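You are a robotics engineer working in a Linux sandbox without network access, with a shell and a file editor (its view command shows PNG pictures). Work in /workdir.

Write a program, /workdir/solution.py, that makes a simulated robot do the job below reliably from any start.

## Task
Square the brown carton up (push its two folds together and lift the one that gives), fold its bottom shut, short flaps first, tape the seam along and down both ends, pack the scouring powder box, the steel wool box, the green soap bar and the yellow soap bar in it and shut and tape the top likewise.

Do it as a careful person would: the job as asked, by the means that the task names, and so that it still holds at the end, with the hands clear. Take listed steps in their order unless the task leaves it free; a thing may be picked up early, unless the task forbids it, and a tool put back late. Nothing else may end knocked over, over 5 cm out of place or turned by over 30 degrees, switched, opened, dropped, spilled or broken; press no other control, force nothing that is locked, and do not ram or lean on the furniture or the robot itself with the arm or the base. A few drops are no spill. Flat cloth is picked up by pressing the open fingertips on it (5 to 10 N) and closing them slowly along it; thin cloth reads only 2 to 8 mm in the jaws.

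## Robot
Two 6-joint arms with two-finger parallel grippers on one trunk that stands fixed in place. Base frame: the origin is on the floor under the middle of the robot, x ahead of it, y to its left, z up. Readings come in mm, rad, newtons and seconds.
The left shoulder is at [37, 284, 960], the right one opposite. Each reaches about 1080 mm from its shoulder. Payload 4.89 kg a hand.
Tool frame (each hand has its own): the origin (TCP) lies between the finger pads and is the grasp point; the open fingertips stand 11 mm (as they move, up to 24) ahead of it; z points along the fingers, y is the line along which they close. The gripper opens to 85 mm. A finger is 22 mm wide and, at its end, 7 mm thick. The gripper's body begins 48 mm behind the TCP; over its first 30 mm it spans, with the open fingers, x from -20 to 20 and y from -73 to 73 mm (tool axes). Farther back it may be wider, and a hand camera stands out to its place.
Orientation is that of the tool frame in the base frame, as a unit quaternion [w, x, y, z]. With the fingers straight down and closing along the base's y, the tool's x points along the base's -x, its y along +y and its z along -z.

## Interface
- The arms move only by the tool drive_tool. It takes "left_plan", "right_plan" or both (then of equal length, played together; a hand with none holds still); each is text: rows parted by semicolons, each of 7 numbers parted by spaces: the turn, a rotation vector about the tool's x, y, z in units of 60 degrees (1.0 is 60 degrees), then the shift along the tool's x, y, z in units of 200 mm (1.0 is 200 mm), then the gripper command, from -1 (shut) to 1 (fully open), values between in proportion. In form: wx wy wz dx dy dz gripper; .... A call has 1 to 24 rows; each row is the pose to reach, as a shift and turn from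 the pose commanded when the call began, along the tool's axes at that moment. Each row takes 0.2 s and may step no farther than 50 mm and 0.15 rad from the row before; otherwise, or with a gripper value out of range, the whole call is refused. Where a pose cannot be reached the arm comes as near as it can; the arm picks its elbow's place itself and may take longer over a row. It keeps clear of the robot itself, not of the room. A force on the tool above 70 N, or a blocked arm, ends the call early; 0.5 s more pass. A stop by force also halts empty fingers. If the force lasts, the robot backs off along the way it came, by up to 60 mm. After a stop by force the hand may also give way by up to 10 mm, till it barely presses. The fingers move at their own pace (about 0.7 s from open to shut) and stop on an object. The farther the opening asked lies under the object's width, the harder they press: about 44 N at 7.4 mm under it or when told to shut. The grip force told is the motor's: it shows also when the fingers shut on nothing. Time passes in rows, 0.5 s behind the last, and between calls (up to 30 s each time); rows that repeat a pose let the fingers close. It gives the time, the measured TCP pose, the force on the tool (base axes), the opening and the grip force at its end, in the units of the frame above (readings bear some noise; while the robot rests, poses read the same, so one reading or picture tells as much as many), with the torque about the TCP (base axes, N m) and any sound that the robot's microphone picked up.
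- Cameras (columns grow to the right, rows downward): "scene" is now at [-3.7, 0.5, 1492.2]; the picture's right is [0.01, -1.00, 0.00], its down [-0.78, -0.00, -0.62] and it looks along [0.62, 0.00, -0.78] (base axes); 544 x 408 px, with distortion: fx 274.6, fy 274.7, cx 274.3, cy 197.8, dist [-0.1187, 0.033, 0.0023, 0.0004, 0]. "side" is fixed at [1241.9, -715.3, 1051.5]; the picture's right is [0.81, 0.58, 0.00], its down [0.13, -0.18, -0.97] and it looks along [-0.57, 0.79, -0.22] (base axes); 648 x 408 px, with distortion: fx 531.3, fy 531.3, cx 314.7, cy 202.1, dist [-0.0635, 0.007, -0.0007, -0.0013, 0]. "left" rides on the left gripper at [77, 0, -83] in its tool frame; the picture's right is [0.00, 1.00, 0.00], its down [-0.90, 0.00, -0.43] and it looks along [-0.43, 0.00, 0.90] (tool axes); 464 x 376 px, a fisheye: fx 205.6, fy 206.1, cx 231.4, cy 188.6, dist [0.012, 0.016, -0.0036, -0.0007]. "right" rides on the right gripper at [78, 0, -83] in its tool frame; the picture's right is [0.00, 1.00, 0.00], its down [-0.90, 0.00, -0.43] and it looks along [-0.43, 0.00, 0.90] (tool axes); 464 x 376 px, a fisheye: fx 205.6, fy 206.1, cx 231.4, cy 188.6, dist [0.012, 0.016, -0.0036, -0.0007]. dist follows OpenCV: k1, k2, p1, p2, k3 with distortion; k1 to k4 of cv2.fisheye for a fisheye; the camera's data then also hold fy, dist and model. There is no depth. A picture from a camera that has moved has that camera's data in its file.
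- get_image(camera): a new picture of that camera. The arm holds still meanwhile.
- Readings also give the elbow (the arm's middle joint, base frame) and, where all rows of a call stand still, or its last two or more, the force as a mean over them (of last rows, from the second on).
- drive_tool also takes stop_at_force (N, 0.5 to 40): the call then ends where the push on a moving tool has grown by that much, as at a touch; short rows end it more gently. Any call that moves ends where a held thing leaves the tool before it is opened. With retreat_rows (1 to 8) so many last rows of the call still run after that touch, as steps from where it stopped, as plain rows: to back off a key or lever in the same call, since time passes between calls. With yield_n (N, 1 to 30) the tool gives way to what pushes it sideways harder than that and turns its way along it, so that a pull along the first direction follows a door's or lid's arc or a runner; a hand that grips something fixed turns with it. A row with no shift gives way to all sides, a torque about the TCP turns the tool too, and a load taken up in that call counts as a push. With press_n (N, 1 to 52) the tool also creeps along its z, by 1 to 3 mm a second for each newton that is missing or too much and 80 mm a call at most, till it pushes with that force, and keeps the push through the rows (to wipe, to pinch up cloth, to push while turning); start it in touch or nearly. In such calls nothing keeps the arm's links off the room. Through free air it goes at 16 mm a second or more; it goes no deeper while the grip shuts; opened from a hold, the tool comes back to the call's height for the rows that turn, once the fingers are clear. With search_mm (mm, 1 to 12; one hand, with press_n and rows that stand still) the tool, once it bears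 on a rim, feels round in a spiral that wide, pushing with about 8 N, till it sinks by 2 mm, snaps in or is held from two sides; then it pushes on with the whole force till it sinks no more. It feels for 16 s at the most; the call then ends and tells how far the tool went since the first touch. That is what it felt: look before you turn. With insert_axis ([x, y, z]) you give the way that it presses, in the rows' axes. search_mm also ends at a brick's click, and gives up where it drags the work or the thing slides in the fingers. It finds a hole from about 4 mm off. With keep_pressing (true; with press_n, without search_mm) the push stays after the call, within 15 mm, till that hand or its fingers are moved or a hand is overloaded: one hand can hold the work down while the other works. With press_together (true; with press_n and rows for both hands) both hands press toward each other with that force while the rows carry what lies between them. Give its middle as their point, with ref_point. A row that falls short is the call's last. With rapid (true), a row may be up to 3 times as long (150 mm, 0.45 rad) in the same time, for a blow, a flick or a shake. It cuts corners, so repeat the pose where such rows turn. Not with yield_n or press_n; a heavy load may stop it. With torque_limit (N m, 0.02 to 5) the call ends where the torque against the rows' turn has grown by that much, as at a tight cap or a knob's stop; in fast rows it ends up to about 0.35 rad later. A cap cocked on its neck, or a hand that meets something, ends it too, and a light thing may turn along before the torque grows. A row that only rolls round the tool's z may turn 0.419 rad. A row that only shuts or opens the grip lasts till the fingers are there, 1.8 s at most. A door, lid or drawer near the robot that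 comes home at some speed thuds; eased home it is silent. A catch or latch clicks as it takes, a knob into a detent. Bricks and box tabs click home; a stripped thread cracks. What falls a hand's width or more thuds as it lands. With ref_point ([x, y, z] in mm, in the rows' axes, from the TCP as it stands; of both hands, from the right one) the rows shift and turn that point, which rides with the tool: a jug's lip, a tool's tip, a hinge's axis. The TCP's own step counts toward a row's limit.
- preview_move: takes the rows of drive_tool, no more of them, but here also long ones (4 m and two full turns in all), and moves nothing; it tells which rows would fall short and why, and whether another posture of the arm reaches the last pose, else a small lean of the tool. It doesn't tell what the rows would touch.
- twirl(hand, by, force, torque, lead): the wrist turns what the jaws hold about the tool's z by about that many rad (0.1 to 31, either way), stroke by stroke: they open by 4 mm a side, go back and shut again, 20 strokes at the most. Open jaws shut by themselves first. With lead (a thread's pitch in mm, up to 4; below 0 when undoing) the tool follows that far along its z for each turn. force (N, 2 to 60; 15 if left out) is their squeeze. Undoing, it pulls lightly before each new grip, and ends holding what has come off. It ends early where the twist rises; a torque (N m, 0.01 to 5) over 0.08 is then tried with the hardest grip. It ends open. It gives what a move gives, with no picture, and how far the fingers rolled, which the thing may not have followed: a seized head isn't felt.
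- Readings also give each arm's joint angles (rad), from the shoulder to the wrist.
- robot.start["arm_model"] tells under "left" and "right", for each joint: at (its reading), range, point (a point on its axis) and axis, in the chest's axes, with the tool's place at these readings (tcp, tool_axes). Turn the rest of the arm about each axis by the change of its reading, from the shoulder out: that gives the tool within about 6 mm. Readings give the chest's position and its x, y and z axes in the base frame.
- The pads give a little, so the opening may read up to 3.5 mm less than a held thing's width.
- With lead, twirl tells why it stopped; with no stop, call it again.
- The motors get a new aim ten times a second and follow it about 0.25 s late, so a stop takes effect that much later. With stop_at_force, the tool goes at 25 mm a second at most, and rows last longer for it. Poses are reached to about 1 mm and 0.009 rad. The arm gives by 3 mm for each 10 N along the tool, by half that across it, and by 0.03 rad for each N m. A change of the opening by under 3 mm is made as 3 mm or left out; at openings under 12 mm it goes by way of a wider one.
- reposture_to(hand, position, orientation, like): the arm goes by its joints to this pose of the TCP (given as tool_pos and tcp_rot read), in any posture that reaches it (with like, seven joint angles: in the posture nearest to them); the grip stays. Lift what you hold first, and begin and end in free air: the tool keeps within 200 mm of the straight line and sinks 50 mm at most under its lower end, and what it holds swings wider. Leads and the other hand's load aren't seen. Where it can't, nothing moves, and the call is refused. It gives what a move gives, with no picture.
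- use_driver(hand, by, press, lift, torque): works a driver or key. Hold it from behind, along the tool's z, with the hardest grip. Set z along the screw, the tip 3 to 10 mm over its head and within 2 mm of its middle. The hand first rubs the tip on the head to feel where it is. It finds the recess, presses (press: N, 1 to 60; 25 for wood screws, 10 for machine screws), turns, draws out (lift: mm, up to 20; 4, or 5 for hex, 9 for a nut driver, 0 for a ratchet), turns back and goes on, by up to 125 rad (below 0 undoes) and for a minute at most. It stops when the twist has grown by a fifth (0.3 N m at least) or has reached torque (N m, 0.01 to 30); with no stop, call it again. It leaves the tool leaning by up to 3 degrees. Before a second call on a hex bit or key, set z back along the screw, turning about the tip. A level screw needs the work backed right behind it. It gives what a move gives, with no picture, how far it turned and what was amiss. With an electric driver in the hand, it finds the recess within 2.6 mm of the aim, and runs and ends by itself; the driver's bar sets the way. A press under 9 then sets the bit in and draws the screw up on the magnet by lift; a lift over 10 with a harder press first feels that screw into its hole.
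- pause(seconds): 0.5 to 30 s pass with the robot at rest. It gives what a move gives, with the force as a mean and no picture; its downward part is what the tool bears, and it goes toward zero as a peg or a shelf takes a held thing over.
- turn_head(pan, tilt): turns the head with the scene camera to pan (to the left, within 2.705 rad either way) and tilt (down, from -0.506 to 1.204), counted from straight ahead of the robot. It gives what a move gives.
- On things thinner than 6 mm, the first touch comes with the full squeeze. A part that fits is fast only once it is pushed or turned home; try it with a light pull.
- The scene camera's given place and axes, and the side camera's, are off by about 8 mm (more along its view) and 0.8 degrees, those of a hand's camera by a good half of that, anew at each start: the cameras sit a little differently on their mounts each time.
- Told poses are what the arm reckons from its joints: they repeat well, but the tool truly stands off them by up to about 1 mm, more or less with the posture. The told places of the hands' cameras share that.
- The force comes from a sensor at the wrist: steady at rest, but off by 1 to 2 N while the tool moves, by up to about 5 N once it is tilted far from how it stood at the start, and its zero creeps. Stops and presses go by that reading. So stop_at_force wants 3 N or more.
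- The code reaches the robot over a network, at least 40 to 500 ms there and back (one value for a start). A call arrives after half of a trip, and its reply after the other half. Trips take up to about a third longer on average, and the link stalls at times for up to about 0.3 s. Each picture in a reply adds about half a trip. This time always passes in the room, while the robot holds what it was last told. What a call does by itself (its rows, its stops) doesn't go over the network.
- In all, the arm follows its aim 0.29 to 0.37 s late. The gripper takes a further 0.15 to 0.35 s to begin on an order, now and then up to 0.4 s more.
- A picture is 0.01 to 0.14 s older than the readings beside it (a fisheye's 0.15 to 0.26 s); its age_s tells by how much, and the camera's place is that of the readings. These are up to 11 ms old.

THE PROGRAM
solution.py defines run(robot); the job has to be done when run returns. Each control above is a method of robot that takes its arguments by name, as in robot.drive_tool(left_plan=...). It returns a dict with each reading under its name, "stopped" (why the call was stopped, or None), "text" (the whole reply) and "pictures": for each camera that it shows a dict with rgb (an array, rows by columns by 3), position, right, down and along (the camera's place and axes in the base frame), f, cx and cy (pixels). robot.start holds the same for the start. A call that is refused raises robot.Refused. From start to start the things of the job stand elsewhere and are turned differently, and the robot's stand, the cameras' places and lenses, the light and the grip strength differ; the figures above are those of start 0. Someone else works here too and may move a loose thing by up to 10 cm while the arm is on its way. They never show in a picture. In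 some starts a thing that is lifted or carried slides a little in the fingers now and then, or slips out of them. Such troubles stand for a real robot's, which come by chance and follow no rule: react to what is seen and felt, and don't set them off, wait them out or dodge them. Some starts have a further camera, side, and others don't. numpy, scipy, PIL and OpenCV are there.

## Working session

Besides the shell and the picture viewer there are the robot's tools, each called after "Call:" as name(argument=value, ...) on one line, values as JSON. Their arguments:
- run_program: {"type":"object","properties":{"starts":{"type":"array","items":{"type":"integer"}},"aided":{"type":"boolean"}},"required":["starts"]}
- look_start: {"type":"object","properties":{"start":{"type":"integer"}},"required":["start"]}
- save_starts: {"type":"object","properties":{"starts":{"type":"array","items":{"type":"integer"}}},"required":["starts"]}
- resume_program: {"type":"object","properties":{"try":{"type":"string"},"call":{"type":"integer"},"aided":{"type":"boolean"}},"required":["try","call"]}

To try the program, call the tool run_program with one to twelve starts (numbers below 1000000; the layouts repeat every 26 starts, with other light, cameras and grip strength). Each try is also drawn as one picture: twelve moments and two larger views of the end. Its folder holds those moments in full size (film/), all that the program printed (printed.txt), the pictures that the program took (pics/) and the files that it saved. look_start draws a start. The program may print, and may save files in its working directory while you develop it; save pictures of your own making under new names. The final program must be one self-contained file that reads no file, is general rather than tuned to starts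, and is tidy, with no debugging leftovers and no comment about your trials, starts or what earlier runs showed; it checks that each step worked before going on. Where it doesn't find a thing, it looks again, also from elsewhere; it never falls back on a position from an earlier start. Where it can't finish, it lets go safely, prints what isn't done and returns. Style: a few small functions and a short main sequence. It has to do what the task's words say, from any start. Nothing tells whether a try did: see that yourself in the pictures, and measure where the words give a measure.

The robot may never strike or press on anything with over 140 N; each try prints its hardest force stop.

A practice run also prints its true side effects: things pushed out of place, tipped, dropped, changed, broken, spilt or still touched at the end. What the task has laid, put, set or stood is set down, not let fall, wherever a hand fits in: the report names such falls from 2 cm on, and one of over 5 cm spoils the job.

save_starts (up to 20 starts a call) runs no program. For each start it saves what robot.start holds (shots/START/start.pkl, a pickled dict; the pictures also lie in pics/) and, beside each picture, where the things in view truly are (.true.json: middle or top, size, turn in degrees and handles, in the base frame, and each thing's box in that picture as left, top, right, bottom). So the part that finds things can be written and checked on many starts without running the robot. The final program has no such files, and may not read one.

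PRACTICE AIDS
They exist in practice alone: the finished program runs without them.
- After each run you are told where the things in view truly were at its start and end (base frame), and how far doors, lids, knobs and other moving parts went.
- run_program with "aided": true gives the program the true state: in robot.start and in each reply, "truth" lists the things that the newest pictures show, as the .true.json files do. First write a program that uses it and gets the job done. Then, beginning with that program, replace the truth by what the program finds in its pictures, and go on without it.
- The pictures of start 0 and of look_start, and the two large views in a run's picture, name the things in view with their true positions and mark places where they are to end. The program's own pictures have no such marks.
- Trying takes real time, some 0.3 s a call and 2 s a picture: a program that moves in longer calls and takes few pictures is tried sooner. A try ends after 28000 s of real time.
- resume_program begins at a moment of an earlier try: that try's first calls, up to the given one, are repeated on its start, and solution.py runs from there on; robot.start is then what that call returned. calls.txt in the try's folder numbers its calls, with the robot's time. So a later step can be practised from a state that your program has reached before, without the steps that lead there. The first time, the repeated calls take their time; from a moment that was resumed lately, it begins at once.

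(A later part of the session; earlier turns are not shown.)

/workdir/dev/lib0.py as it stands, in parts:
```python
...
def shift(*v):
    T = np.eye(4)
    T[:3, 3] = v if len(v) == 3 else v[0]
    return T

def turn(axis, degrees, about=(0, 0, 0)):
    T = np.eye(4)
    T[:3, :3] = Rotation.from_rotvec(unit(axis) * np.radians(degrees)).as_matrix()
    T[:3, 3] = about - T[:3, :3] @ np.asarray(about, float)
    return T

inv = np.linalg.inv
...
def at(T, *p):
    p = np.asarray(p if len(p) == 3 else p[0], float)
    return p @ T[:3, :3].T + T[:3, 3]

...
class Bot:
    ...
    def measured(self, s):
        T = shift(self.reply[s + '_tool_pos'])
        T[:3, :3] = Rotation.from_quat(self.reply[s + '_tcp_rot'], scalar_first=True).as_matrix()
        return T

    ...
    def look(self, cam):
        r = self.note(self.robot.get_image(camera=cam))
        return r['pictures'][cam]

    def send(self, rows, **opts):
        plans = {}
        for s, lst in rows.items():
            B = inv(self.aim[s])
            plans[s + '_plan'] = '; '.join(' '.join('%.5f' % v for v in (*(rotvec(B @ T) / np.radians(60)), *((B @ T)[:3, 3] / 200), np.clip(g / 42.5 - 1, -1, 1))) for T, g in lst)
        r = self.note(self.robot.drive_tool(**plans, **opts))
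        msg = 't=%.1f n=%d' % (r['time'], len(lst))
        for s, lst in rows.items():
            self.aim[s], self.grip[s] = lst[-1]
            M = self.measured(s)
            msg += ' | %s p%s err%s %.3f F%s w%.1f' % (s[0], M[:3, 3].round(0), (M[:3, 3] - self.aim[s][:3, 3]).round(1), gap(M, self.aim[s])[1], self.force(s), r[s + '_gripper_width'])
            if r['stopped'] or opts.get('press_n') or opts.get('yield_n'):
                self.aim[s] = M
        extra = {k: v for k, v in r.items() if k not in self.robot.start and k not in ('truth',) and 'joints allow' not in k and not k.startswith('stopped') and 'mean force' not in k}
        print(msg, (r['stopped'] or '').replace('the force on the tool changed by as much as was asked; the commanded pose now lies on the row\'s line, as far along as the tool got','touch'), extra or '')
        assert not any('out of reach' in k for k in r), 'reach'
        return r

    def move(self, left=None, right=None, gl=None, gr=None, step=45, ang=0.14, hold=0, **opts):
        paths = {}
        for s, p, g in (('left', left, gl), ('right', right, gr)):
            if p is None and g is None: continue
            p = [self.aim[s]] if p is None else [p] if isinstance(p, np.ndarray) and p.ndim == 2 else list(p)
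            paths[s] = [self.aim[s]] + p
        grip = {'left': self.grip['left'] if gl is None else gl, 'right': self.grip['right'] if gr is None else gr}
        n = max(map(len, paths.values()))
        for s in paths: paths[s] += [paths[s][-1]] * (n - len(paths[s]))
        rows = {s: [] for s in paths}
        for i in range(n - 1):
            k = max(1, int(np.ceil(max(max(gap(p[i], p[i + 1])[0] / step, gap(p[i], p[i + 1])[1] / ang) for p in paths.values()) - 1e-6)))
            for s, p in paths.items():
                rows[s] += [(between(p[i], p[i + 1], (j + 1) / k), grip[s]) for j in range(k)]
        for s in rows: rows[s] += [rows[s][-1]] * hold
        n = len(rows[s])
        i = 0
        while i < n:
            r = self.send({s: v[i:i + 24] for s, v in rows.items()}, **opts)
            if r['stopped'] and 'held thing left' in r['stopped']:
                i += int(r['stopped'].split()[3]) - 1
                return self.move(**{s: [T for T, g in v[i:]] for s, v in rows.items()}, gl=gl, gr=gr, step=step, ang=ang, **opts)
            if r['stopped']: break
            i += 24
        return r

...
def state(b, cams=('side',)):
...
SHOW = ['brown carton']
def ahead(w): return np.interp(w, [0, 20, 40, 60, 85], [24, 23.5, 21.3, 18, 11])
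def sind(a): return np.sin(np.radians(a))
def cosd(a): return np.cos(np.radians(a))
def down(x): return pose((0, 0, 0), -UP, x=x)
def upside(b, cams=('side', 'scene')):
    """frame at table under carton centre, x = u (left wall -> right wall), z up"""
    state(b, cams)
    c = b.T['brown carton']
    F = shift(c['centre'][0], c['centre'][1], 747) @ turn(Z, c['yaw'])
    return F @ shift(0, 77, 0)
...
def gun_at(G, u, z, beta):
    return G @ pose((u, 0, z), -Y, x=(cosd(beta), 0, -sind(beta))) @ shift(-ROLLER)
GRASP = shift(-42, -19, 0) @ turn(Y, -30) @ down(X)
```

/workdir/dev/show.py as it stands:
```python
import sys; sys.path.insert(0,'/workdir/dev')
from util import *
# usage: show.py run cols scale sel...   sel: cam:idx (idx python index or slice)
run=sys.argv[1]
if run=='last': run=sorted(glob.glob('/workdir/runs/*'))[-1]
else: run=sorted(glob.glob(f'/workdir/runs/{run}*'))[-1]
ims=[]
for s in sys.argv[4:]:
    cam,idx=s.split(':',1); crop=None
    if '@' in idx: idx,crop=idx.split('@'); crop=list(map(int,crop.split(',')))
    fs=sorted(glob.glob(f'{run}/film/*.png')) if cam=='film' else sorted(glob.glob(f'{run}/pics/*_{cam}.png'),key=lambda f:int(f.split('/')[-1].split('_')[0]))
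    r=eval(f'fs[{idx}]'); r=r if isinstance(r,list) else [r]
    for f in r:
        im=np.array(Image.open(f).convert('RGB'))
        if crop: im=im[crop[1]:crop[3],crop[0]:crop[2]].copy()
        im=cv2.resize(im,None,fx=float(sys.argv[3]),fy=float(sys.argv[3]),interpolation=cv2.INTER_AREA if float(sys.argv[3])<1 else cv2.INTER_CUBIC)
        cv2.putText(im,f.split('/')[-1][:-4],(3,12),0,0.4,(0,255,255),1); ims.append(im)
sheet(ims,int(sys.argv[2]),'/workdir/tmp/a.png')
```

Call:
resume_program(try="027_start10", call=196, aided=true)

```text
start 10: the program ran to its end; ended at 325 s after 16 calls; force stops 0; side effects: carton back bottom is still touched; carton front bottom is still touched; tape gun is still touched; picture: runs/028_start10/film.png
truly, at the start (base frame, mm): brown carton middle [706.0, -158.0, 749.0], turned -83.0 degrees; scouring powder box middle [884.0, 152.0, 770.0], turned -92.0 degrees; brown carton inside top [662.0, -164.0, 826.0], turned -83.0 degrees; steel wool box middle [882.0, 52.0, 769.0], turned -88.0 degrees; green soap bar middle [760.0, 154.0, 766.0], turned -89.0 degrees; yellow soap bar middle [758.0, 54.0, 766.0], turned -94.0 degrees; brown carton back bottom flap middle [636.0, -318.0, 758.0], turned to 0.0 degrees (shut 90.0, open 0.0); brown carton right bottom flap middle [644.0, -352.0, 752.0], turned to -0.0 degrees (shut 90.0, open 0.0); brown carton back wall middle [724.0, -307.0, 758.0], turned to 178.0 degrees (shut 90.0, open 0.0); brown carton front bottom flap middle [618.0, -169.0, 749.0], turned to 0.0 degrees (shut 90.0, open 0.0); brown carton left bottom flap middle [618.0, -134.0, 755.0], turned to 0.0 degrees (shut 90.0, open 0.0); brown carton back top flap middle [813.0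, -296.0, 758.0], turned to 0.0 degrees (shut 90.0, open 0.0); brown carton left wall middle [702.0, -123.0, 755.0], turned to 2.0 degrees (shut 90.0, open 0.0); red tape gun middle [817.0, -515.0, 776.0], turned 3.0 degrees; brown carton left top flap middle [786.0, -113.0, 755.0], turned to 0.0 degrees (shut 90.0, open 0.0)
truly, at the end (base frame, mm): brown carton middle [761.0, -222.0, 874.0], turned -14.0 degrees; scouring powder box middle [883.0, 165.0, 770.0], turned -93.0 degrees; brown carton inside top [781.0, -147.0, 918.0], turned -14.0 degrees; steel wool box middle [880.0, 66.0, 769.0], turned -89.0 degrees; green soap bar middle [759.0, 169.0, 766.0], turned -89.0 degrees; yellow soap bar middle [756.0, 69.0, 766.0], turned -94.0 degrees; brown carton back bottom flap middle [788.0, -109.0, 928.0], turned to 85.2 degrees (shut 90.0, open 0.0); brown carton front bottom flap middle [771.0, -185.0, 928.0], turned to 84.8 degrees (shut 90.0, open 0.0); brown carton left bottom flap middle [708.0, -128.0, 921.0], turned to 89.5 degrees (shut 90.0, open 0.0); red tape gun middle [912.0, -177.0, 1081.0], turned -4.0 degrees; brown carton right bottom flap middle [851.0, -166.0, 921.0], turned to 89.4 degrees (shut 90.0, open 0.0); brown carton back wall middle [798.0, -72.0, 874.0], turned to 89.3 degrees (shut 90.0, open 0.0); brown carton left wall middle [671.0, -119.0, 874.0], turned to 90.7 degrees (shut 90.0, open 0.0); brown carton right wall middle [888.0, -175.0, 874.0], turned to 90.7 degrees (shut 90.0, open 0.0); brown carton back top flap middle [798.0, -73.0, 785.0], turned to 1.3 degrees (shut 90.0, open 0.0); brown carton left top flap middle [672.0, -119.0, 789.0], turned to 1.2 degrees (shut 90.0, open 0.0)
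truly, parts that move: brown carton back bottom flap turns from 90 (shut) to 0 (open) degrees: 0 at the start, 0 to 90.3 on the way, 85.2 at the end; brown carton right bottom flap turns from 90 (shut) to 0 (open) degrees: -0 at the start, -0 to 90 on the way, 89.4 at the end; brown carton back wall turns from 90 (shut) to 0 (open) degrees: 178 at the start, 89.3 to 178 on the way, 89.3 at the end; brown carton front bottom flap turns from 90 (shut) to 0 (open) degrees: 0 at the start, 0 to 90.3 on the way, 84.8 at the end; brown carton left bottom flap turns from 90 (shut) to 0 (open) degrees: 0 at the start, 0 to 90 on the way, 89.5 at the end; brown carton back top flap turns from 90 (shut) to 0 (open) degrees: 0 at the start, 0 to 1.8 on the way, 1.3 at the end; brown carton left wall turns from 90 (shut) to 0 (open) degrees: 2 at the start, 2 to 90.7 on the way, 90.7 at the end; brown carton left top flap turns from 90 (shut) to 0 (open) degrees: 0 at the start, 0 to 1.2 on the way, 1.2 at the end
   STATE carton [762.0, -221.0, 874.0] y-14.0 t90 babo=85.6 bato=1.6 bawa=92.3 frbo=84.5 frto=0.9 lebo=89.5 lewa=87.7 ribo=89.6 riwa=87.7 pe gun [935.0, -305.0, 1016.0] y79.0 t94
t=308.8 n=4 | l p[ 767. -143.  938.] err[0.2 0.3 4. ] 0.004 F[ 1.8  0.2 16.3] w83.2 | r p[ 947. -188. 1060.] err[-0.2 -0.2  0. ] 0.004 F[-1.2 -0.1 -3.4] w21.8  
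   STATE carton [762.0, -221.0, 874.0] y-14.0 t90 babo=90.3 bato=1.4 bawa=92.3 frbo=90.3 frto=1.0 lebo=90.0 leto=1.2 lewa=87.7 ribo=90.0 riwa=87.7 pe gun [964.0, -190.0, 1016.0] y75.0 t94
t=312.3 n=8 | r p[ 936. -185. 1061.] err[12.1 -3.3  0.5] 0.012 F[-0.6 -0.1 -3.5] w21.8 stopped in row 7 (right hand): touch 
u0 130.4667141899812
t=313.9 n=3 | r p[ 934. -185. 1060.] err[ 1.5 -1.1 -0.2] 0.017 F[ 3.7 -1.8 -3.4] w21.8  {'heard': 'rip'}
   STATE carton [762.0, -221.0, 874.0] y-14.0 t90 babo=85.5 bato=1.4 bawa=92.3 frbo=85.1 lebo=89.6 leto=1.2 lewa=87.7 ribo=89.6 riwa=87.7 pe gun [952.0, -187.0, 1016.0] y53.0 t94
t=317.5 n=6 | r p[ 933. -185. 1100.] err[ 1.4 -0.8 -0.2] 0.015 F[ 3.  -1.  -4.4] w21.8  {'heard': 'rip'}
   STATE carton [762.0, -221.0, 874.0] y-14.0 t90 babo=85.5 bato=1.4 bawa=92.3 frbo=85.1 lebo=89.6 leto=1.2 lewa=87.7 ribo=89.6 riwa=87.7 pe gun [952.0, -187.0, 1056.0] y52.0 t94
t=322.2 n=12 | r p[ 885. -173. 1121.] err[ 2.3 -1.1  2.3] 0.032 F[ 6.6 -0.9  1.1] w24.8  
   STATE carton [761.0, -222.0, 874.0] y-14.0 t90 babo=85.2 bato=1.3 bawa=89.3 frbo=84.8 lebo=89.5 leto=1.2 lewa=90.7 ribo=89.4 riwa=90.7 pe gun [912.0, -177.0, 1081.0] y-4.0 t91
time: 322.2
left_tool_pos: [767.2, -143.4, 942.8]
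left_tcp_rot: [0.176, 0.121, 0.977, -0.024]
left_wrist_force: [-2.4, 0.0, 7.6]
left_moment: [-0.03, 0.24, -0.03]
left_gripper_width: 82.5
left_gripper_force: 3.7
left_joint angles: [0.552, 0.922, 0.0, 0.859, 2.124, 1.67, 0.286]
left_elbow: [345.1, 237.1, 1217.0]
right_tool_pos: [885.2, -172.9, 1120.8]
right_tcp_rot: [0.428, -0.553, 0.663, 0.268]
right_wrist_force: [6.6, -0.9, 1.1]
right_moment: [-0.12, -1.25, -0.17]
right_gripper_width: 24.8
right_gripper_force: 27.0
right_joint angles: [-0.115, 0.693, 0.0, 1.087, 2.122, 0.545, -1.312]
right_elbow: [329.9, -444.0, 1287.0]
right joints allow a turn about the tool's z of: [4.363, -1.745]
chest position: [-0.2, -0.1, 960.0]
chest axes: [[1.0, 0.0, 0.0001], [0.0, 1.0, 0.0], [-0.0001, 0.0, 1.0]]
head pan, tilt: [-0.072, 0.768]
```

```bash
cd /workdir && python3 dev/show.py last 3 1 side:-1@150,0,600,330 scene:-1@120,20,520,350 left:-1 right:-3:
```

```text
(no output)
```

View /workdir/tmp/a.png

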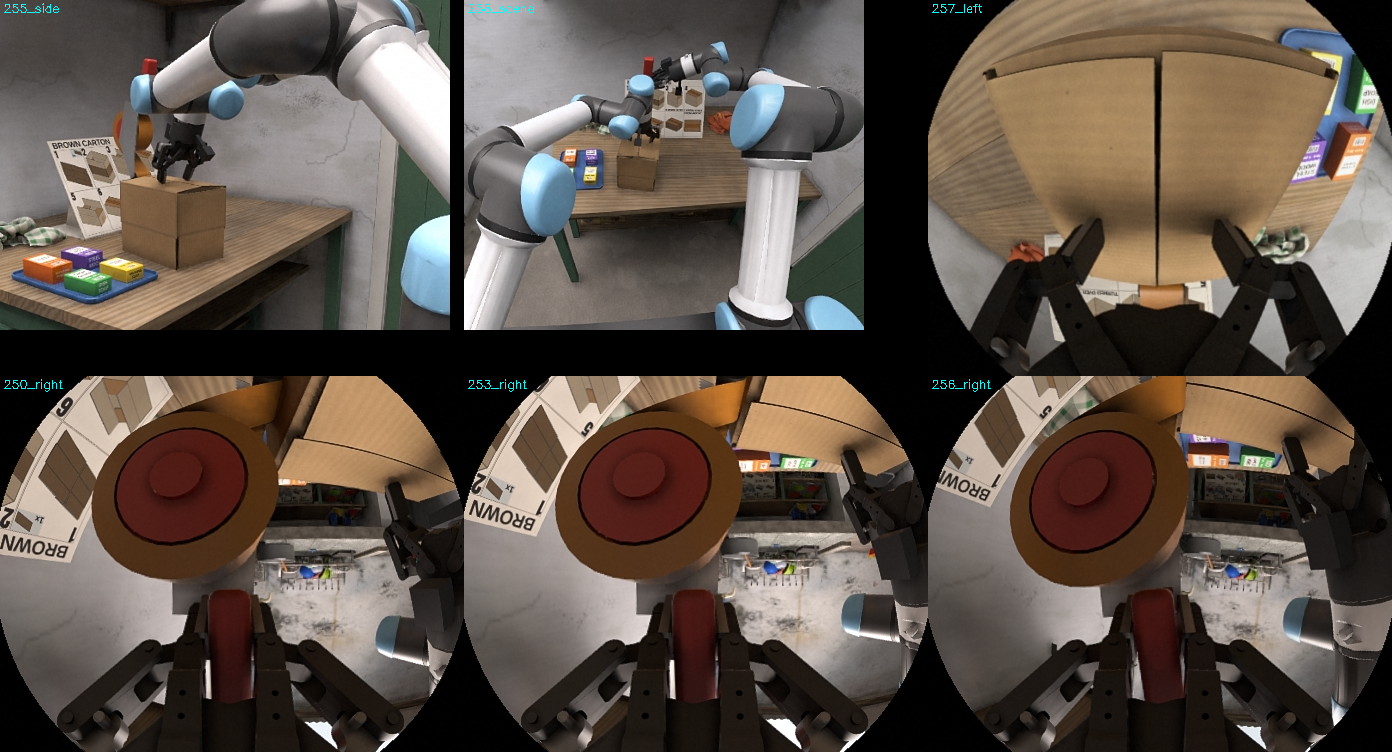

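```bash
cd /workdir
python3 - <<'EOF'
s=open('/workdir/dev/lib0.py').read()
s=s.replace("""        extra = {k""","""        if r['stopped']:
            for s in self.aim: self.aim[s] = self.measured(s)
        extra = {k""")
open('/workdir/dev/lib0.py','w').write(s)
EOF
cat > dev/e12.py <<'EOF'
def run(robot):
    b = Bot(robot)
    b.grip['left'] = 80
    G = upside(b, ('side',))
    SHOW[:] = ['red tape gun']
    def rep():
        state(b, ('side',))
        if 'red tape gun' in b.T: print('    gun centre err', at(inv(G), b.T['red tape gun']['centre']) - (inv(G) @ b.aim['right'] @ inv(GRASP))[:3, 3], b.reply.get('right_moment'))
    b.move(left=shift(0,0,-11) @ b.aim['left'], right=gun_at(G, 140, 130, 92) @ GRASP, hold=1)
    b.move(right=gun_at(G, 124, 130, 92) @ GRASP, step=4, hold=2); rep()
    b.move(right=gun_at(G, 124, 175, 92) @ GRASP, step=8, hold=1); rep()
    for a in (20, 45, 70, 90):
        b.move(right=gun_at(G, 114 + 10 * cosd(a), 179 + 10 * sind(a), 92) @ GRASP, step=8, hold=1)
    rep()
    for u in (100, 80, 60):
        b.move(right=gun_at(G, u, 187, 92) @ GRASP, step=8, hold=1); rep()
    state(b, ('side', 'right', 'left', 'scene'))
EOF
cat dev/lib0.py dev/e12.py > solution.py
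```

```text
(no output)
```

Call:
resume_program(try="027_start10", call=196, aided=true)

```text
start 10: the program ran to its end; ended at 331 s after 21 calls; force stops 0; side effects: carton back bottom is still touched; carton front bottom is still touched; tape gun is still touched; picture: runs/029_start10/film.png
truly, at the start (base frame, mm): brown carton middle [706.0, -158.0, 749.0], turned -83.0 degrees; scouring powder box middle [884.0, 152.0, 770.0], turned -92.0 degrees; brown carton inside top [662.0, -164.0, 826.0], turned -83.0 degrees; steel wool box middle [882.0, 52.0, 769.0], turned -88.0 degrees; green soap bar middle [760.0, 154.0, 766.0], turned -89.0 degrees; yellow soap bar middle [758.0, 54.0, 766.0], turned -94.0 degrees; brown carton back bottom flap middle [636.0, -318.0, 758.0], turned to 0.0 degrees (shut 90.0, open 0.0); brown carton right bottom flap middle [644.0, -352.0, 752.0], turned to -0.0 degrees (shut 90.0, open 0.0); brown carton back wall middle [724.0, -307.0, 758.0], turned to 178.0 degrees (shut 90.0, open 0.0); brown carton front bottom flap middle [618.0, -169.0, 749.0], turned to 0.0 degrees (shut 90.0, open 0.0); brown carton left bottom flap middle [618.0, -134.0, 755.0], turned to 0.0 degrees (shut 90.0, open 0.0); brown carton back top flap middle [813.0, -296.0, 758.0], turned to 0.0 degrees (shut 90.0, open 0.0); brown carton left wall middle [702.0, -123.0, 755.0], turned to 2.0 degrees (shut 90.0, open 0.0); red tape gun middle [817.0, -515.0, 776.0], turned 3.0 degrees; brown carton left top flap middle [786.0, -113.0, 755.0], turned to 0.0 degrees (shut 90.0, open 0.0)
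truly, at the end (base frame, mm): brown carton middle [761.0, -223.0, 874.0], turned -14.0 degrees; scouring powder box middle [883.0, 165.0, 770.0], turned -93.0 degrees; brown carton inside top [780.0, -148.0, 918.0], turned -14.0 degrees; steel wool box middle [880.0, 66.0, 769.0], turned -89.0 degrees; green soap bar middle [759.0, 169.0, 766.0], turned -89.0 degrees; yellow soap bar middle [756.0, 69.0, 766.0], turned -94.0 degrees; brown carton back bottom flap middle [795.0, -112.0, 924.0], turned to 90.3 degrees (shut 90.0, open 0.0); brown carton front bottom flap middle [771.0, -186.0, 924.0], turned to 90.3 degrees (shut 90.0, open 0.0); brown carton left bottom flap middle [711.0, -132.0, 920.0], turned to 90.0 degrees (shut 90.0, open 0.0); red tape gun middle [907.0, -177.0, 1081.0], turned -17.0 degrees; brown carton right bottom flap middle [854.0, -166.0, 920.0], turned to 90.0 degrees (shut 90.0, open 0.0); brown carton back wall middle [804.0, -75.0, 874.0], turned to 92.1 degrees (shut 90.0, open 0.0); brown carton left wall middle [674.0, -121.0, 874.0], turned to 87.9 degrees (shut 90.0, open 0.0); brown carton right wall middle [891.0, -176.0, 874.0], turned to 87.9 degrees (shut 90.0, open 0.0); brown carton back top flap middle [804.0, -75.0, 785.0], turned to 0.3 degrees (shut 90.0, open 0.0); brown carton left top flap middle [675.0, -121.0, 789.0], turned to 1.2 degrees (shut 90.0, open 0.0)
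truly, parts that move: brown carton back bottom flap turns from 90 (shut) to 0 (open) degrees: 0 at the start, 0 to 90.3 on the way, 90.3 at the end; brown carton right bottom flap turns from 90 (shut) to 0 (open) degrees: -0 at the start, -0 to 90 on the way, 90 at the end; brown carton back wall turns from 90 (shut) to 0 (open) degrees: 178 at the start, 92.1 to 178 on the way, 92.1 at the end; brown carton front bottom flap turns from 90 (shut) to 0 (open) degrees: 0 at the start, 0 to 90.3 on the way, 90.3 at the end; brown carton left bottom flap turns from 90 (shut) to 0 (open) degrees: 0 at the start, 0 to 90 on the way, 90 at the end; brown carton back top flap turns from 90 (shut) to 0 (open) degrees: 0 at the start, 0 to 1.6 on the way, 0.3 at the end; brown carton left wall turns from 90 (shut) to 0 (open) degrees: 2 at the start, 2 to 87.9 on the way, 87.9 at the end; brown carton left top flap turns from 90 (shut) to 0 (open) degrees: 0 at the start, 0 to 1.2 on the way, 1.2 at the end
   STATE carton [762.0, -221.0, 874.0] y-14.0 t90 babo=85.6 bato=1.6 bawa=92.3 frbo=84.5 frto=0.9 lebo=89.5 lewa=87.7 ribo=89.6 riwa=87.7
t=308.7 n=4 | l p[ 767. -143.  938.] err[0.4 0.2 6. ] 0.005 F[ 2.3  0.1 19.1] w84.4 | r p[ 953. -190. 1060.] err[-0.4 -0.6  0.2] 0.006 F[-1.1  0.  -3.3] w21.8  
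t=311.0 n=6 | r p[ 938. -187. 1060.] err[ 0.8 -1.1  0.8] 0.030 F[ 2.7 -1.  -3.4] w21.8  
   STATE babo=90.3 bato=1.0 bawa=92.3 frbo=90.3 frto=1.5 lebo=90.0 lewa=87.7 ribo=90.0 riwa=87.7 pe gun [956.0, -188.0, 1015.0] y77.0 t94
    gun centre err [ 0.85  1.95 -1.65] [-0.16, -0.6, -0.17]
t=314.1 n=7 | r p[ 938. -186. 1104.] err[ 0.4 -0.8  0.2] 0.028 F[ 2.2 -1.1 -4.4] w21.8  
   STATE babo=90.3 bato=1.0 bawa=92.3 frbo=90.3 frto=1.5 lebo=90.0 lewa=87.7 ribo=90.0 riwa=87.7 pe gun [955.0, -188.0, 1060.0] y75.0 t94
    gun centre err [-0.12  1.71 -1.65] [-0.13, -0.56, -0.18]
t=316.3 n=2 | r p[ 937. -186. 1112.] err[ 0.3 -0.9  0.6] 0.022 F[ 2.6 -0.8 -2. ] w21.8  
t=317.8 n=2 | r p[ 935. -185. 1116.] err[ 0.  -0.7  1. ] 0.016 F[ 2.  -0.5 -1.2] w21.8  
t=319.3 n=2 | r p[ 932. -185. 1119.] err[ 0.2 -1.   1.7] 0.024 F[ 3.  -1.2 -0.7] w21.8  {'heard': 'rip'}
t=320.8 n=2 | r p[ 929. -184. 1120.] err[ 0.7 -1.2  1.8] 0.034 F[ 5.3 -1.6  0.5] w21.8  
   STATE babo=90.3 bato=1.0 bawa=92.2 frbo=90.3 frto=1.5 lebo=90.0 lewa=87.8 ribo=90.0 riwa=87.8 pe gun [946.0, -186.0, 1075.0] y66.0 t94
    gun centre err [ 0.66  1.47 -0.65] [-0.22, -0.82, -0.08]
t=323.1 n=3 | r p[ 916. -181. 1122.] err[ 1.3 -1.5  5.2] 0.051 F[ 6.9 -1.3  4.1] w23.7  
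   STATE babo=90.3 bato=0.6 bawa=92.2 frbo=90.3 frto=1.8 lebo=90.0 lewa=87.8 ribo=90.0 riwa=87.8 pe gun [936.0, -184.0, 1078.0] y19.0 t93
    gun centre err [4.47 1.   4.35] [-0.05, -1.32, -0.29]
t=325.6 n=4 | r p[ 897. -176. 1120.] err[ 1.8 -1.2  4.2] 0.057 F[ 7.5 -1.2  1.7] w26.6  
   STATE babo=90.3 bato=0.4 bawa=92.1 frbo=90.3 frto=2.0 lebo=90.0 lewa=87.9 ribo=90.0 riwa=87.9 pe gun [922.0, -180.0, 1079.0] y-9.0 t90
    gun centre err [9.92 1.49 5.35] [-0.12, -1.5, -0.21]
t=328.1 n=4 | r p[ 877. -171. 1120.] err[ 1.5 -1.   3.6] 0.061 F[ 8.  -1.2  2.5] w30.3  
   STATE babo=90.3 bato=0.3 bawa=92.1 frbo=90.3 frto=2.1 lebo=90.0 lewa=87.9 ribo=90.0 riwa=87.9 pe gun [907.0, -177.0, 1081.0] y-17.0 t86
    gun centre err [14.64  0.77  7.35] [-0.14, -1.68, -0.1]
   STATE babo=90.3 bato=0.3 bawa=92.1 frbo=90.3 frto=2.1 lebo=90.0 leto=1.2 lewa=87.9 ribo=90.0 riwa=87.9 pe gun [907.0, -177.0, 1081.0] y-17.0 t86
```

```bash
cd /workdir && python3 dev/show.py last 3 2 side:-1@220,30,420,230 left:-1@130,200,330,376 right:-1@100,0,400,200
```

```text
(no output)
```

View /workdir/tmp/a.png

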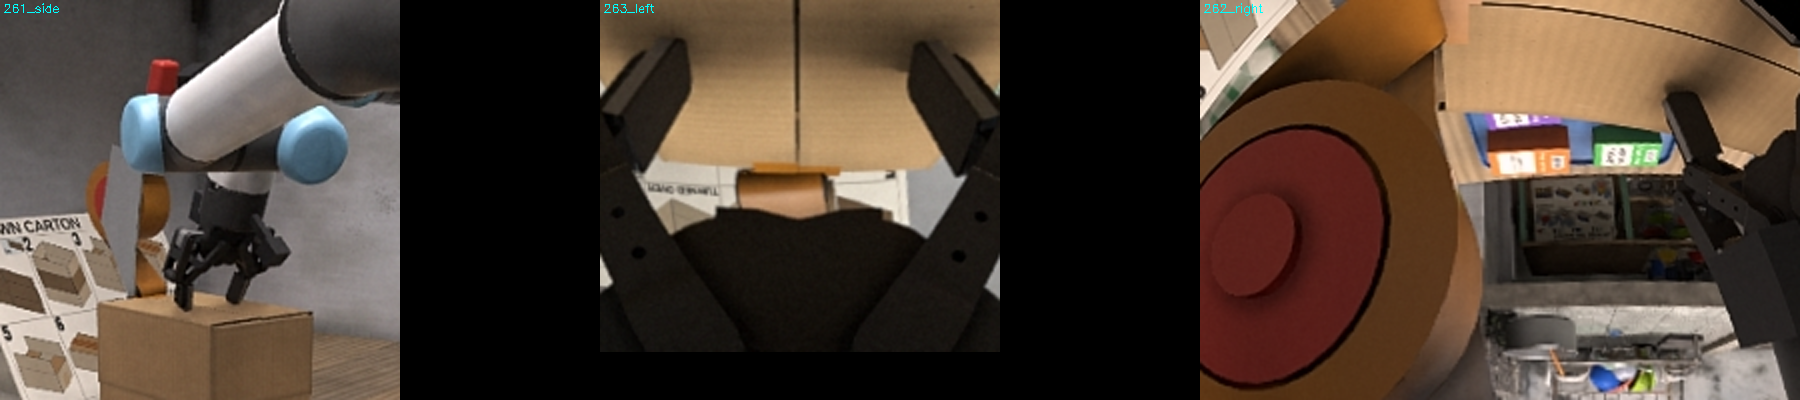

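```bash
cd /workdir && cat > dev/e12.py <<'EOF'
def run(robot):
    b = Bot(robot)
    b.grip['left'] = 80
    G = upside(b, ('side',))
    SHOW[:] = ['red tape gun']
    def rep():
        b.T = {}; b.look('side')
        if 'red tape gun' in b.T: print('    gun centre err', at(inv(G), b.T['red tape gun']['centre']) - (inv(G) @ b.aim['right'] @ inv(GRASP))[:3, 3], b.reply.get('right_moment'))
    b.move(left=shift(0,0,-11) @ b.aim['left'], right=gun_at(G, 140, 130, 92) @ GRASP, hold=1)
    b.move(right=gun_at(G, 119, 130, 92) @ GRASP, step=4, hold=2); rep()
    for z in (145, 160, 175):
        b.move(right=gun_at(G, 119, z, 92) @ GRASP, step=8, hold=1); rep()
    for u, z in ((124, 185), (126, 200), (126, 220), (110, 220), (90, 220), (70, 215)):
        b.move(right=gun_at(G, u, z, 92) @ GRASP, step=8, hold=1); rep()
        b.look('left')
    state(b, ('side', 'right', 'scene'))
EOF
cat dev/lib0.py dev/e12.py > solution.py
```

```text
(no output)
```

Call:
resume_program(try="027_start10", call=196, aided=true)

```text
start 10: the program ran to its end; ended at 339 s after 31 calls; force stops 0; side effects: carton back bottom is still touched; carton front bottom is still touched; tape gun is still touched; picture: runs/030_start10/film.png
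truly, at the start (base frame, mm): brown carton middle [706.0, -158.0, 749.0], turned -83.0 degrees; scouring powder box middle [884.0, 152.0, 770.0], turned -92.0 degrees; brown carton inside top [662.0, -164.0, 826.0], turned -83.0 degrees; steel wool box middle [882.0, 52.0, 769.0], turned -88.0 degrees; green soap bar middle [760.0, 154.0, 766.0], turned -89.0 degrees; yellow soap bar middle [758.0, 54.0, 766.0], turned -94.0 degrees; brown carton back bottom flap middle [636.0, -318.0, 758.0], turned to 0.0 degrees (shut 90.0, open 0.0); brown carton right bottom flap middle [644.0, -352.0, 752.0], turned to -0.0 degrees (shut 90.0, open 0.0); brown carton back wall middle [724.0, -307.0, 758.0], turned to 178.0 degrees (shut 90.0, open 0.0); brown carton front bottom flap middle [618.0, -169.0, 749.0], turned to 0.0 degrees (shut 90.0, open 0.0); brown carton left bottom flap middle [618.0, -134.0, 755.0], turned to 0.0 degrees (shut 90.0, open 0.0); brown carton back top flap middle [813.0, -296.0, 758.0], turned to 0.0 degrees (shut 90.0, open 0.0); brown carton left wall middle [702.0, -123.0, 755.0], turned to 2.0 degrees (shut 90.0, open 0.0); red tape gun middle [817.0, -515.0, 776.0], turned 3.0 degrees; brown carton left top flap middle [786.0, -113.0, 755.0], turned to 0.0 degrees (shut 90.0, open 0.0)
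truly, at the end (base frame, mm): brown carton middle [762.0, -222.0, 874.0], turned -14.0 degrees; scouring powder box middle [883.0, 165.0, 770.0], turned -93.0 degrees; brown carton inside top [780.0, -147.0, 918.0], turned -14.0 degrees; steel wool box middle [880.0, 66.0, 769.0], turned -89.0 degrees; green soap bar middle [759.0, 169.0, 766.0], turned -89.0 degrees; yellow soap bar middle [756.0, 69.0, 766.0], turned -94.0 degrees; brown carton front bottom flap middle [771.0, -185.0, 924.0], turned to 90.3 degrees (shut 90.0, open 0.0); brown carton back bottom flap middle [795.0, -111.0, 924.0], turned to 90.3 degrees (shut 90.0, open 0.0); brown carton left bottom flap middle [711.0, -131.0, 920.0], turned to 90.0 degrees (shut 90.0, open 0.0); red tape gun middle [901.0, -174.0, 1098.0], turned 99.0 degrees; brown carton right bottom flap middle [855.0, -165.0, 920.0], turned to 90.0 degrees (shut 90.0, open 0.0); brown carton back wall middle [805.0, -74.0, 874.0], turned to 92.2 degrees (shut 90.0, open 0.0); brown carton left wall middle [675.0, -120.0, 874.0], turned to 87.8 degrees (shut 90.0, open 0.0); brown carton right wall middle [892.0, -175.0, 874.0], turned to 87.8 degrees (shut 90.0, open 0.0); brown carton back top flap middle [804.0, -75.0, 785.0], turned to 0.9 degrees (shut 90.0, open 0.0); brown carton left top flap middle [675.0, -121.0, 789.0], turned to 1.2 degrees (shut 90.0, open 0.0)
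truly, parts that move: brown carton back bottom flap turns from 90 (shut) to 0 (open) degrees: 0 at the start, 0 to 90.3 on the way, 90.3 at the end; brown carton right bottom flap turns from 90 (shut) to 0 (open) degrees: -0 at the start, -0 to 90 on the way, 90 at the end; brown carton back wall turns from 90 (shut) to 0 (open) degrees: 178 at the start, 92.2 to 178 on the way, 92.2 at the end; brown carton front bottom flap turns from 90 (shut) to 0 (open) degrees: 0 at the start, 0 to 90.3 on the way, 90.3 at the end; brown carton left bottom flap turns from 90 (shut) to 0 (open) degrees: 0 at the start, 0 to 90 on the way, 90 at the end; brown carton back top flap turns from 90 (shut) to 0 (open) degrees: 0 at the start, 0 to 1.6 on the way, 0.9 at the end; brown carton left wall turns from 90 (shut) to 0 (open) degrees: 2 at the start, 2 to 87.8 on the way, 87.8 at the end; brown carton left top flap turns from 90 (shut) to 0 (open) degrees: 0 at the start, 0 to 1.2 on the way, 1.2 at the end
   STATE carton [762.0, -221.0, 874.0] y-14.0 t90 babo=85.6 bato=1.6 bawa=92.3 frbo=84.5 frto=0.9 lebo=89.5 lewa=87.7 ribo=89.6 riwa=87.7
t=308.8 n=4 | l p[ 767. -143.  938.] err[0.3 0.1 6.1] 0.005 F[ 2.3 -0.1 19.3] w84.4 | r p[ 953. -190. 1060.] err[-0.4 -0.2  0.3] 0.008 F[-1.3 -0.1 -3.4] w21.8  
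t=311.4 n=8 | r p[ 934. -186. 1060.] err[ 1.3 -1.9  0.7] 0.040 F[ 4.3 -1.4 -3.3] w22.6  {'heard': 'rip'}
    gun centre err [ 1.97  0.98 -1.65] [-0.24, -1.01, -0.3]
t=313.7 n=3 | r p[ 934. -186. 1075.] err[ 1.5 -1.5  0.4] 0.034 F[ 4.3 -1.7 -4.2] w22.6  {'heard': 'rip'}
    gun centre err [ 1.97  0.98 -1.65] [-0.26, -0.97, -0.27]
t=316.0 n=3 | r p[ 934. -186. 1090.] err[ 1.  -1.3  0.6] 0.037 F[ 4.7 -1.6 -3.9] w22.6  
    gun centre err [ 1.97  0.98 -1.65] [-0.37, -0.94, -0.2]
t=318.3 n=3 | r p[ 934. -185. 1104.] err[ 1.1 -1.   0.1] 0.035 F[ 4.1 -1.9 -4.3] w22.6  {'heard': 'rip'}
    gun centre err [ 1.72  1.96 -1.65] [-0.28, -0.92, -0.21]
t=320.7 n=3 | r p[ 937. -186. 1114.] err[-0.3 -0.3  0. ] 0.006 F[ 0.6 -0.4 -3. ] w22.6  
    gun centre err [-1.34  2.44 -2.65] [-0.06, -0.07, -0.06]
t=323.6 n=3 | r p[ 939. -186. 1130.] err[-0.6  0.1  0.2] 0.001 F[-1.1 -0.3 -3.5] w21.8  
    gun centre err [-2.37  2.68 -2.65] [0.01, 0.0, -0.13]
t=326.6 n=4 | r p[ 939. -186. 1150.] err[-1.   0.   0.2] 0.001 F[-1.2  0.  -3.7] w21.8  
    gun centre err [-3.34  2.44 -2.65] [0.01, 0.0, -0.16]
t=329.6 n=3 | r p[ 924. -182. 1149.] err[-0.5  0.1 -0.3] 0.002 F[-0.4  0.  -3.2] w21.8  
    gun centre err [-2.86  2.69 -3.65] [-0.03, 0.07, -0.02]
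t=332.6 n=4 | r p[ 904. -177. 1149.] err[-0.3  0.3  0.1] 0.002 F[-0.5 -0.1 -3.4] w21.8  
    gun centre err [-2.26  1.98 -2.65] [-0.04, 0.05, -0.04]
t=335.7 n=4 | r p[ 885. -173. 1144.] err[-0.5 -0.3  0. ] 0.002 F[-0.9 -0.3 -3.6] w21.8  
    gun centre err [-1.91  2.23 -3.65] [0.05, 0.01, -0.09]
   STATE babo=90.3 bato=0.9 bawa=92.2 frbo=90.3 frto=1.5 lebo=90.0 leto=1.2 lewa=87.8 ribo=90.0 riwa=87.8 pe gun [901.0, -174.0, 1098.0] y99.0 t94
```

```bash
cd /workdir && python3 dev/show.py last 4 2 side:-1@220,30,420,230 left::@130,200,330,376 right:-1@150,0,350,200
```

```text
(no output)
```

View /workdir/tmp/a.png

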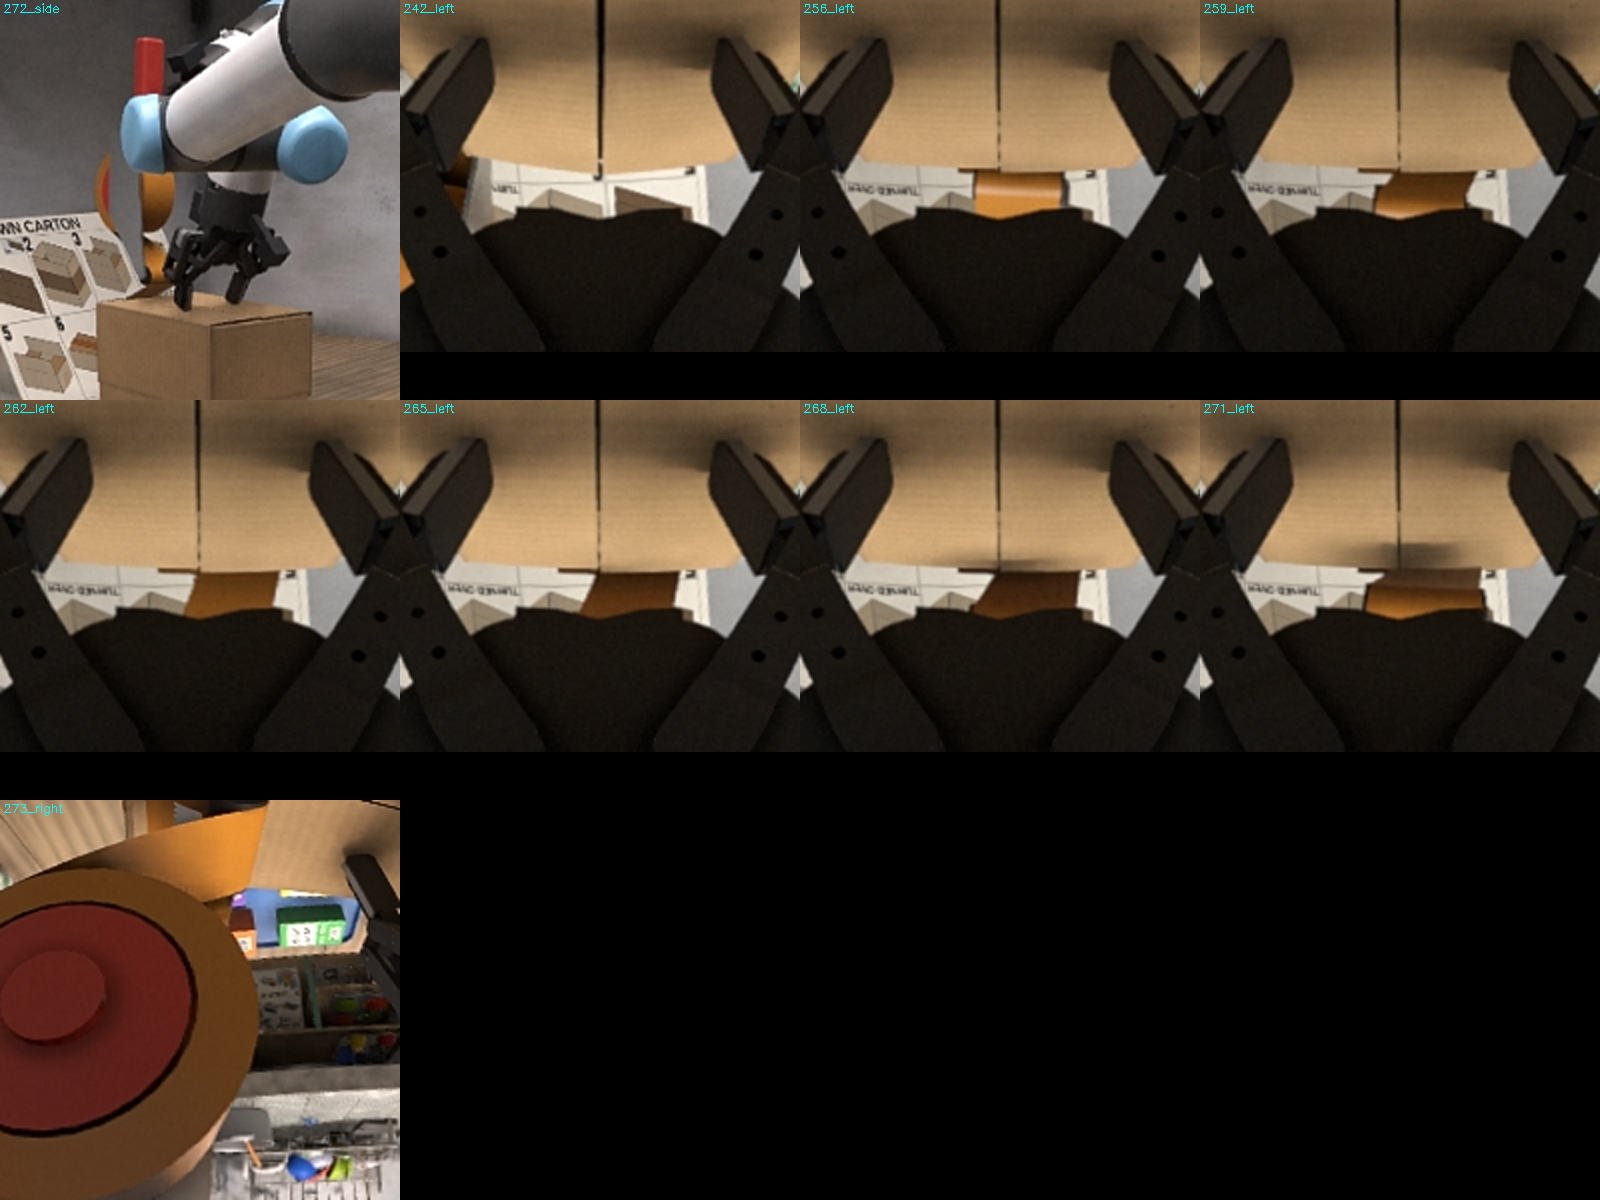

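```bash
cd /workdir && cat > dev/e13.py <<'EOF'
def run(robot):
    b = Bot(robot)
    b.grip['left'] = 80
    b.aim['left'] = shift(0,0,-6) @ b.aim['left']
    G = upside(b, ('side',))
    SHOW[:] = ['red tape gun', 'brown carton']
    H = G @ shift(0, -12, 0)
    def gun(u, z, be): return gun_at(H, u, z, be) @ GRASP
    b.move(right=[gun(104, 205, 88), gun(104, 188, 88)], step=8, hold=1)
    for u in (90, 75): b.move(right=gun(u, 188, 88), step=8, hold=1)
    state(b, ('side', 'left'))
    side = G @ shift(0, 52, 179) @ turn(X, -45) @ down(Y) @ shift(-11, 0, -ahead(60))
    b.move(left=b.aim['left'] @ shift(0, 0, -40))
    state(b, ('side', 'left'))
    b.move(left=[shift(0,0,30) @ side], gl=60)
    b.move(left=shift(0,0,-7) @ side, step=15, hold=1)
    for u in (30, -30, -100): b.move(right=gun(u, 188, np.interp(u, [-100, 75], [60, 88])), step=15, hold=1)
    state(b, ('side', 'left'))
    b.move(right=[gun(-112, 190, 55), gun(-125, 192, 40), gun(-132, 180, 25), gun(-130, 168, 20)], step=10, hold=1)
    b.move(right=gun(-121, 168, 20), step=4, hold=1)
    for z in (150, 130): b.move(right=gun(-121, z, 20), step=8, hold=1)
    state(b, ('side', 'left'))
    for be in (30, 40, 50, 60, 70): b.move(right=gun(-123, 130, be), hold=1); b.look('side')
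    b.move(right=gun(-170, 130, 70), step=15, hold=1)
    state(b, ('side', 'right', 'scene'))
EOF
cat dev/lib0.py dev/e13.py > solution.py; tail -1 runs/030_start10/calls.txt
```

```text
227 338.5 s get_image
```

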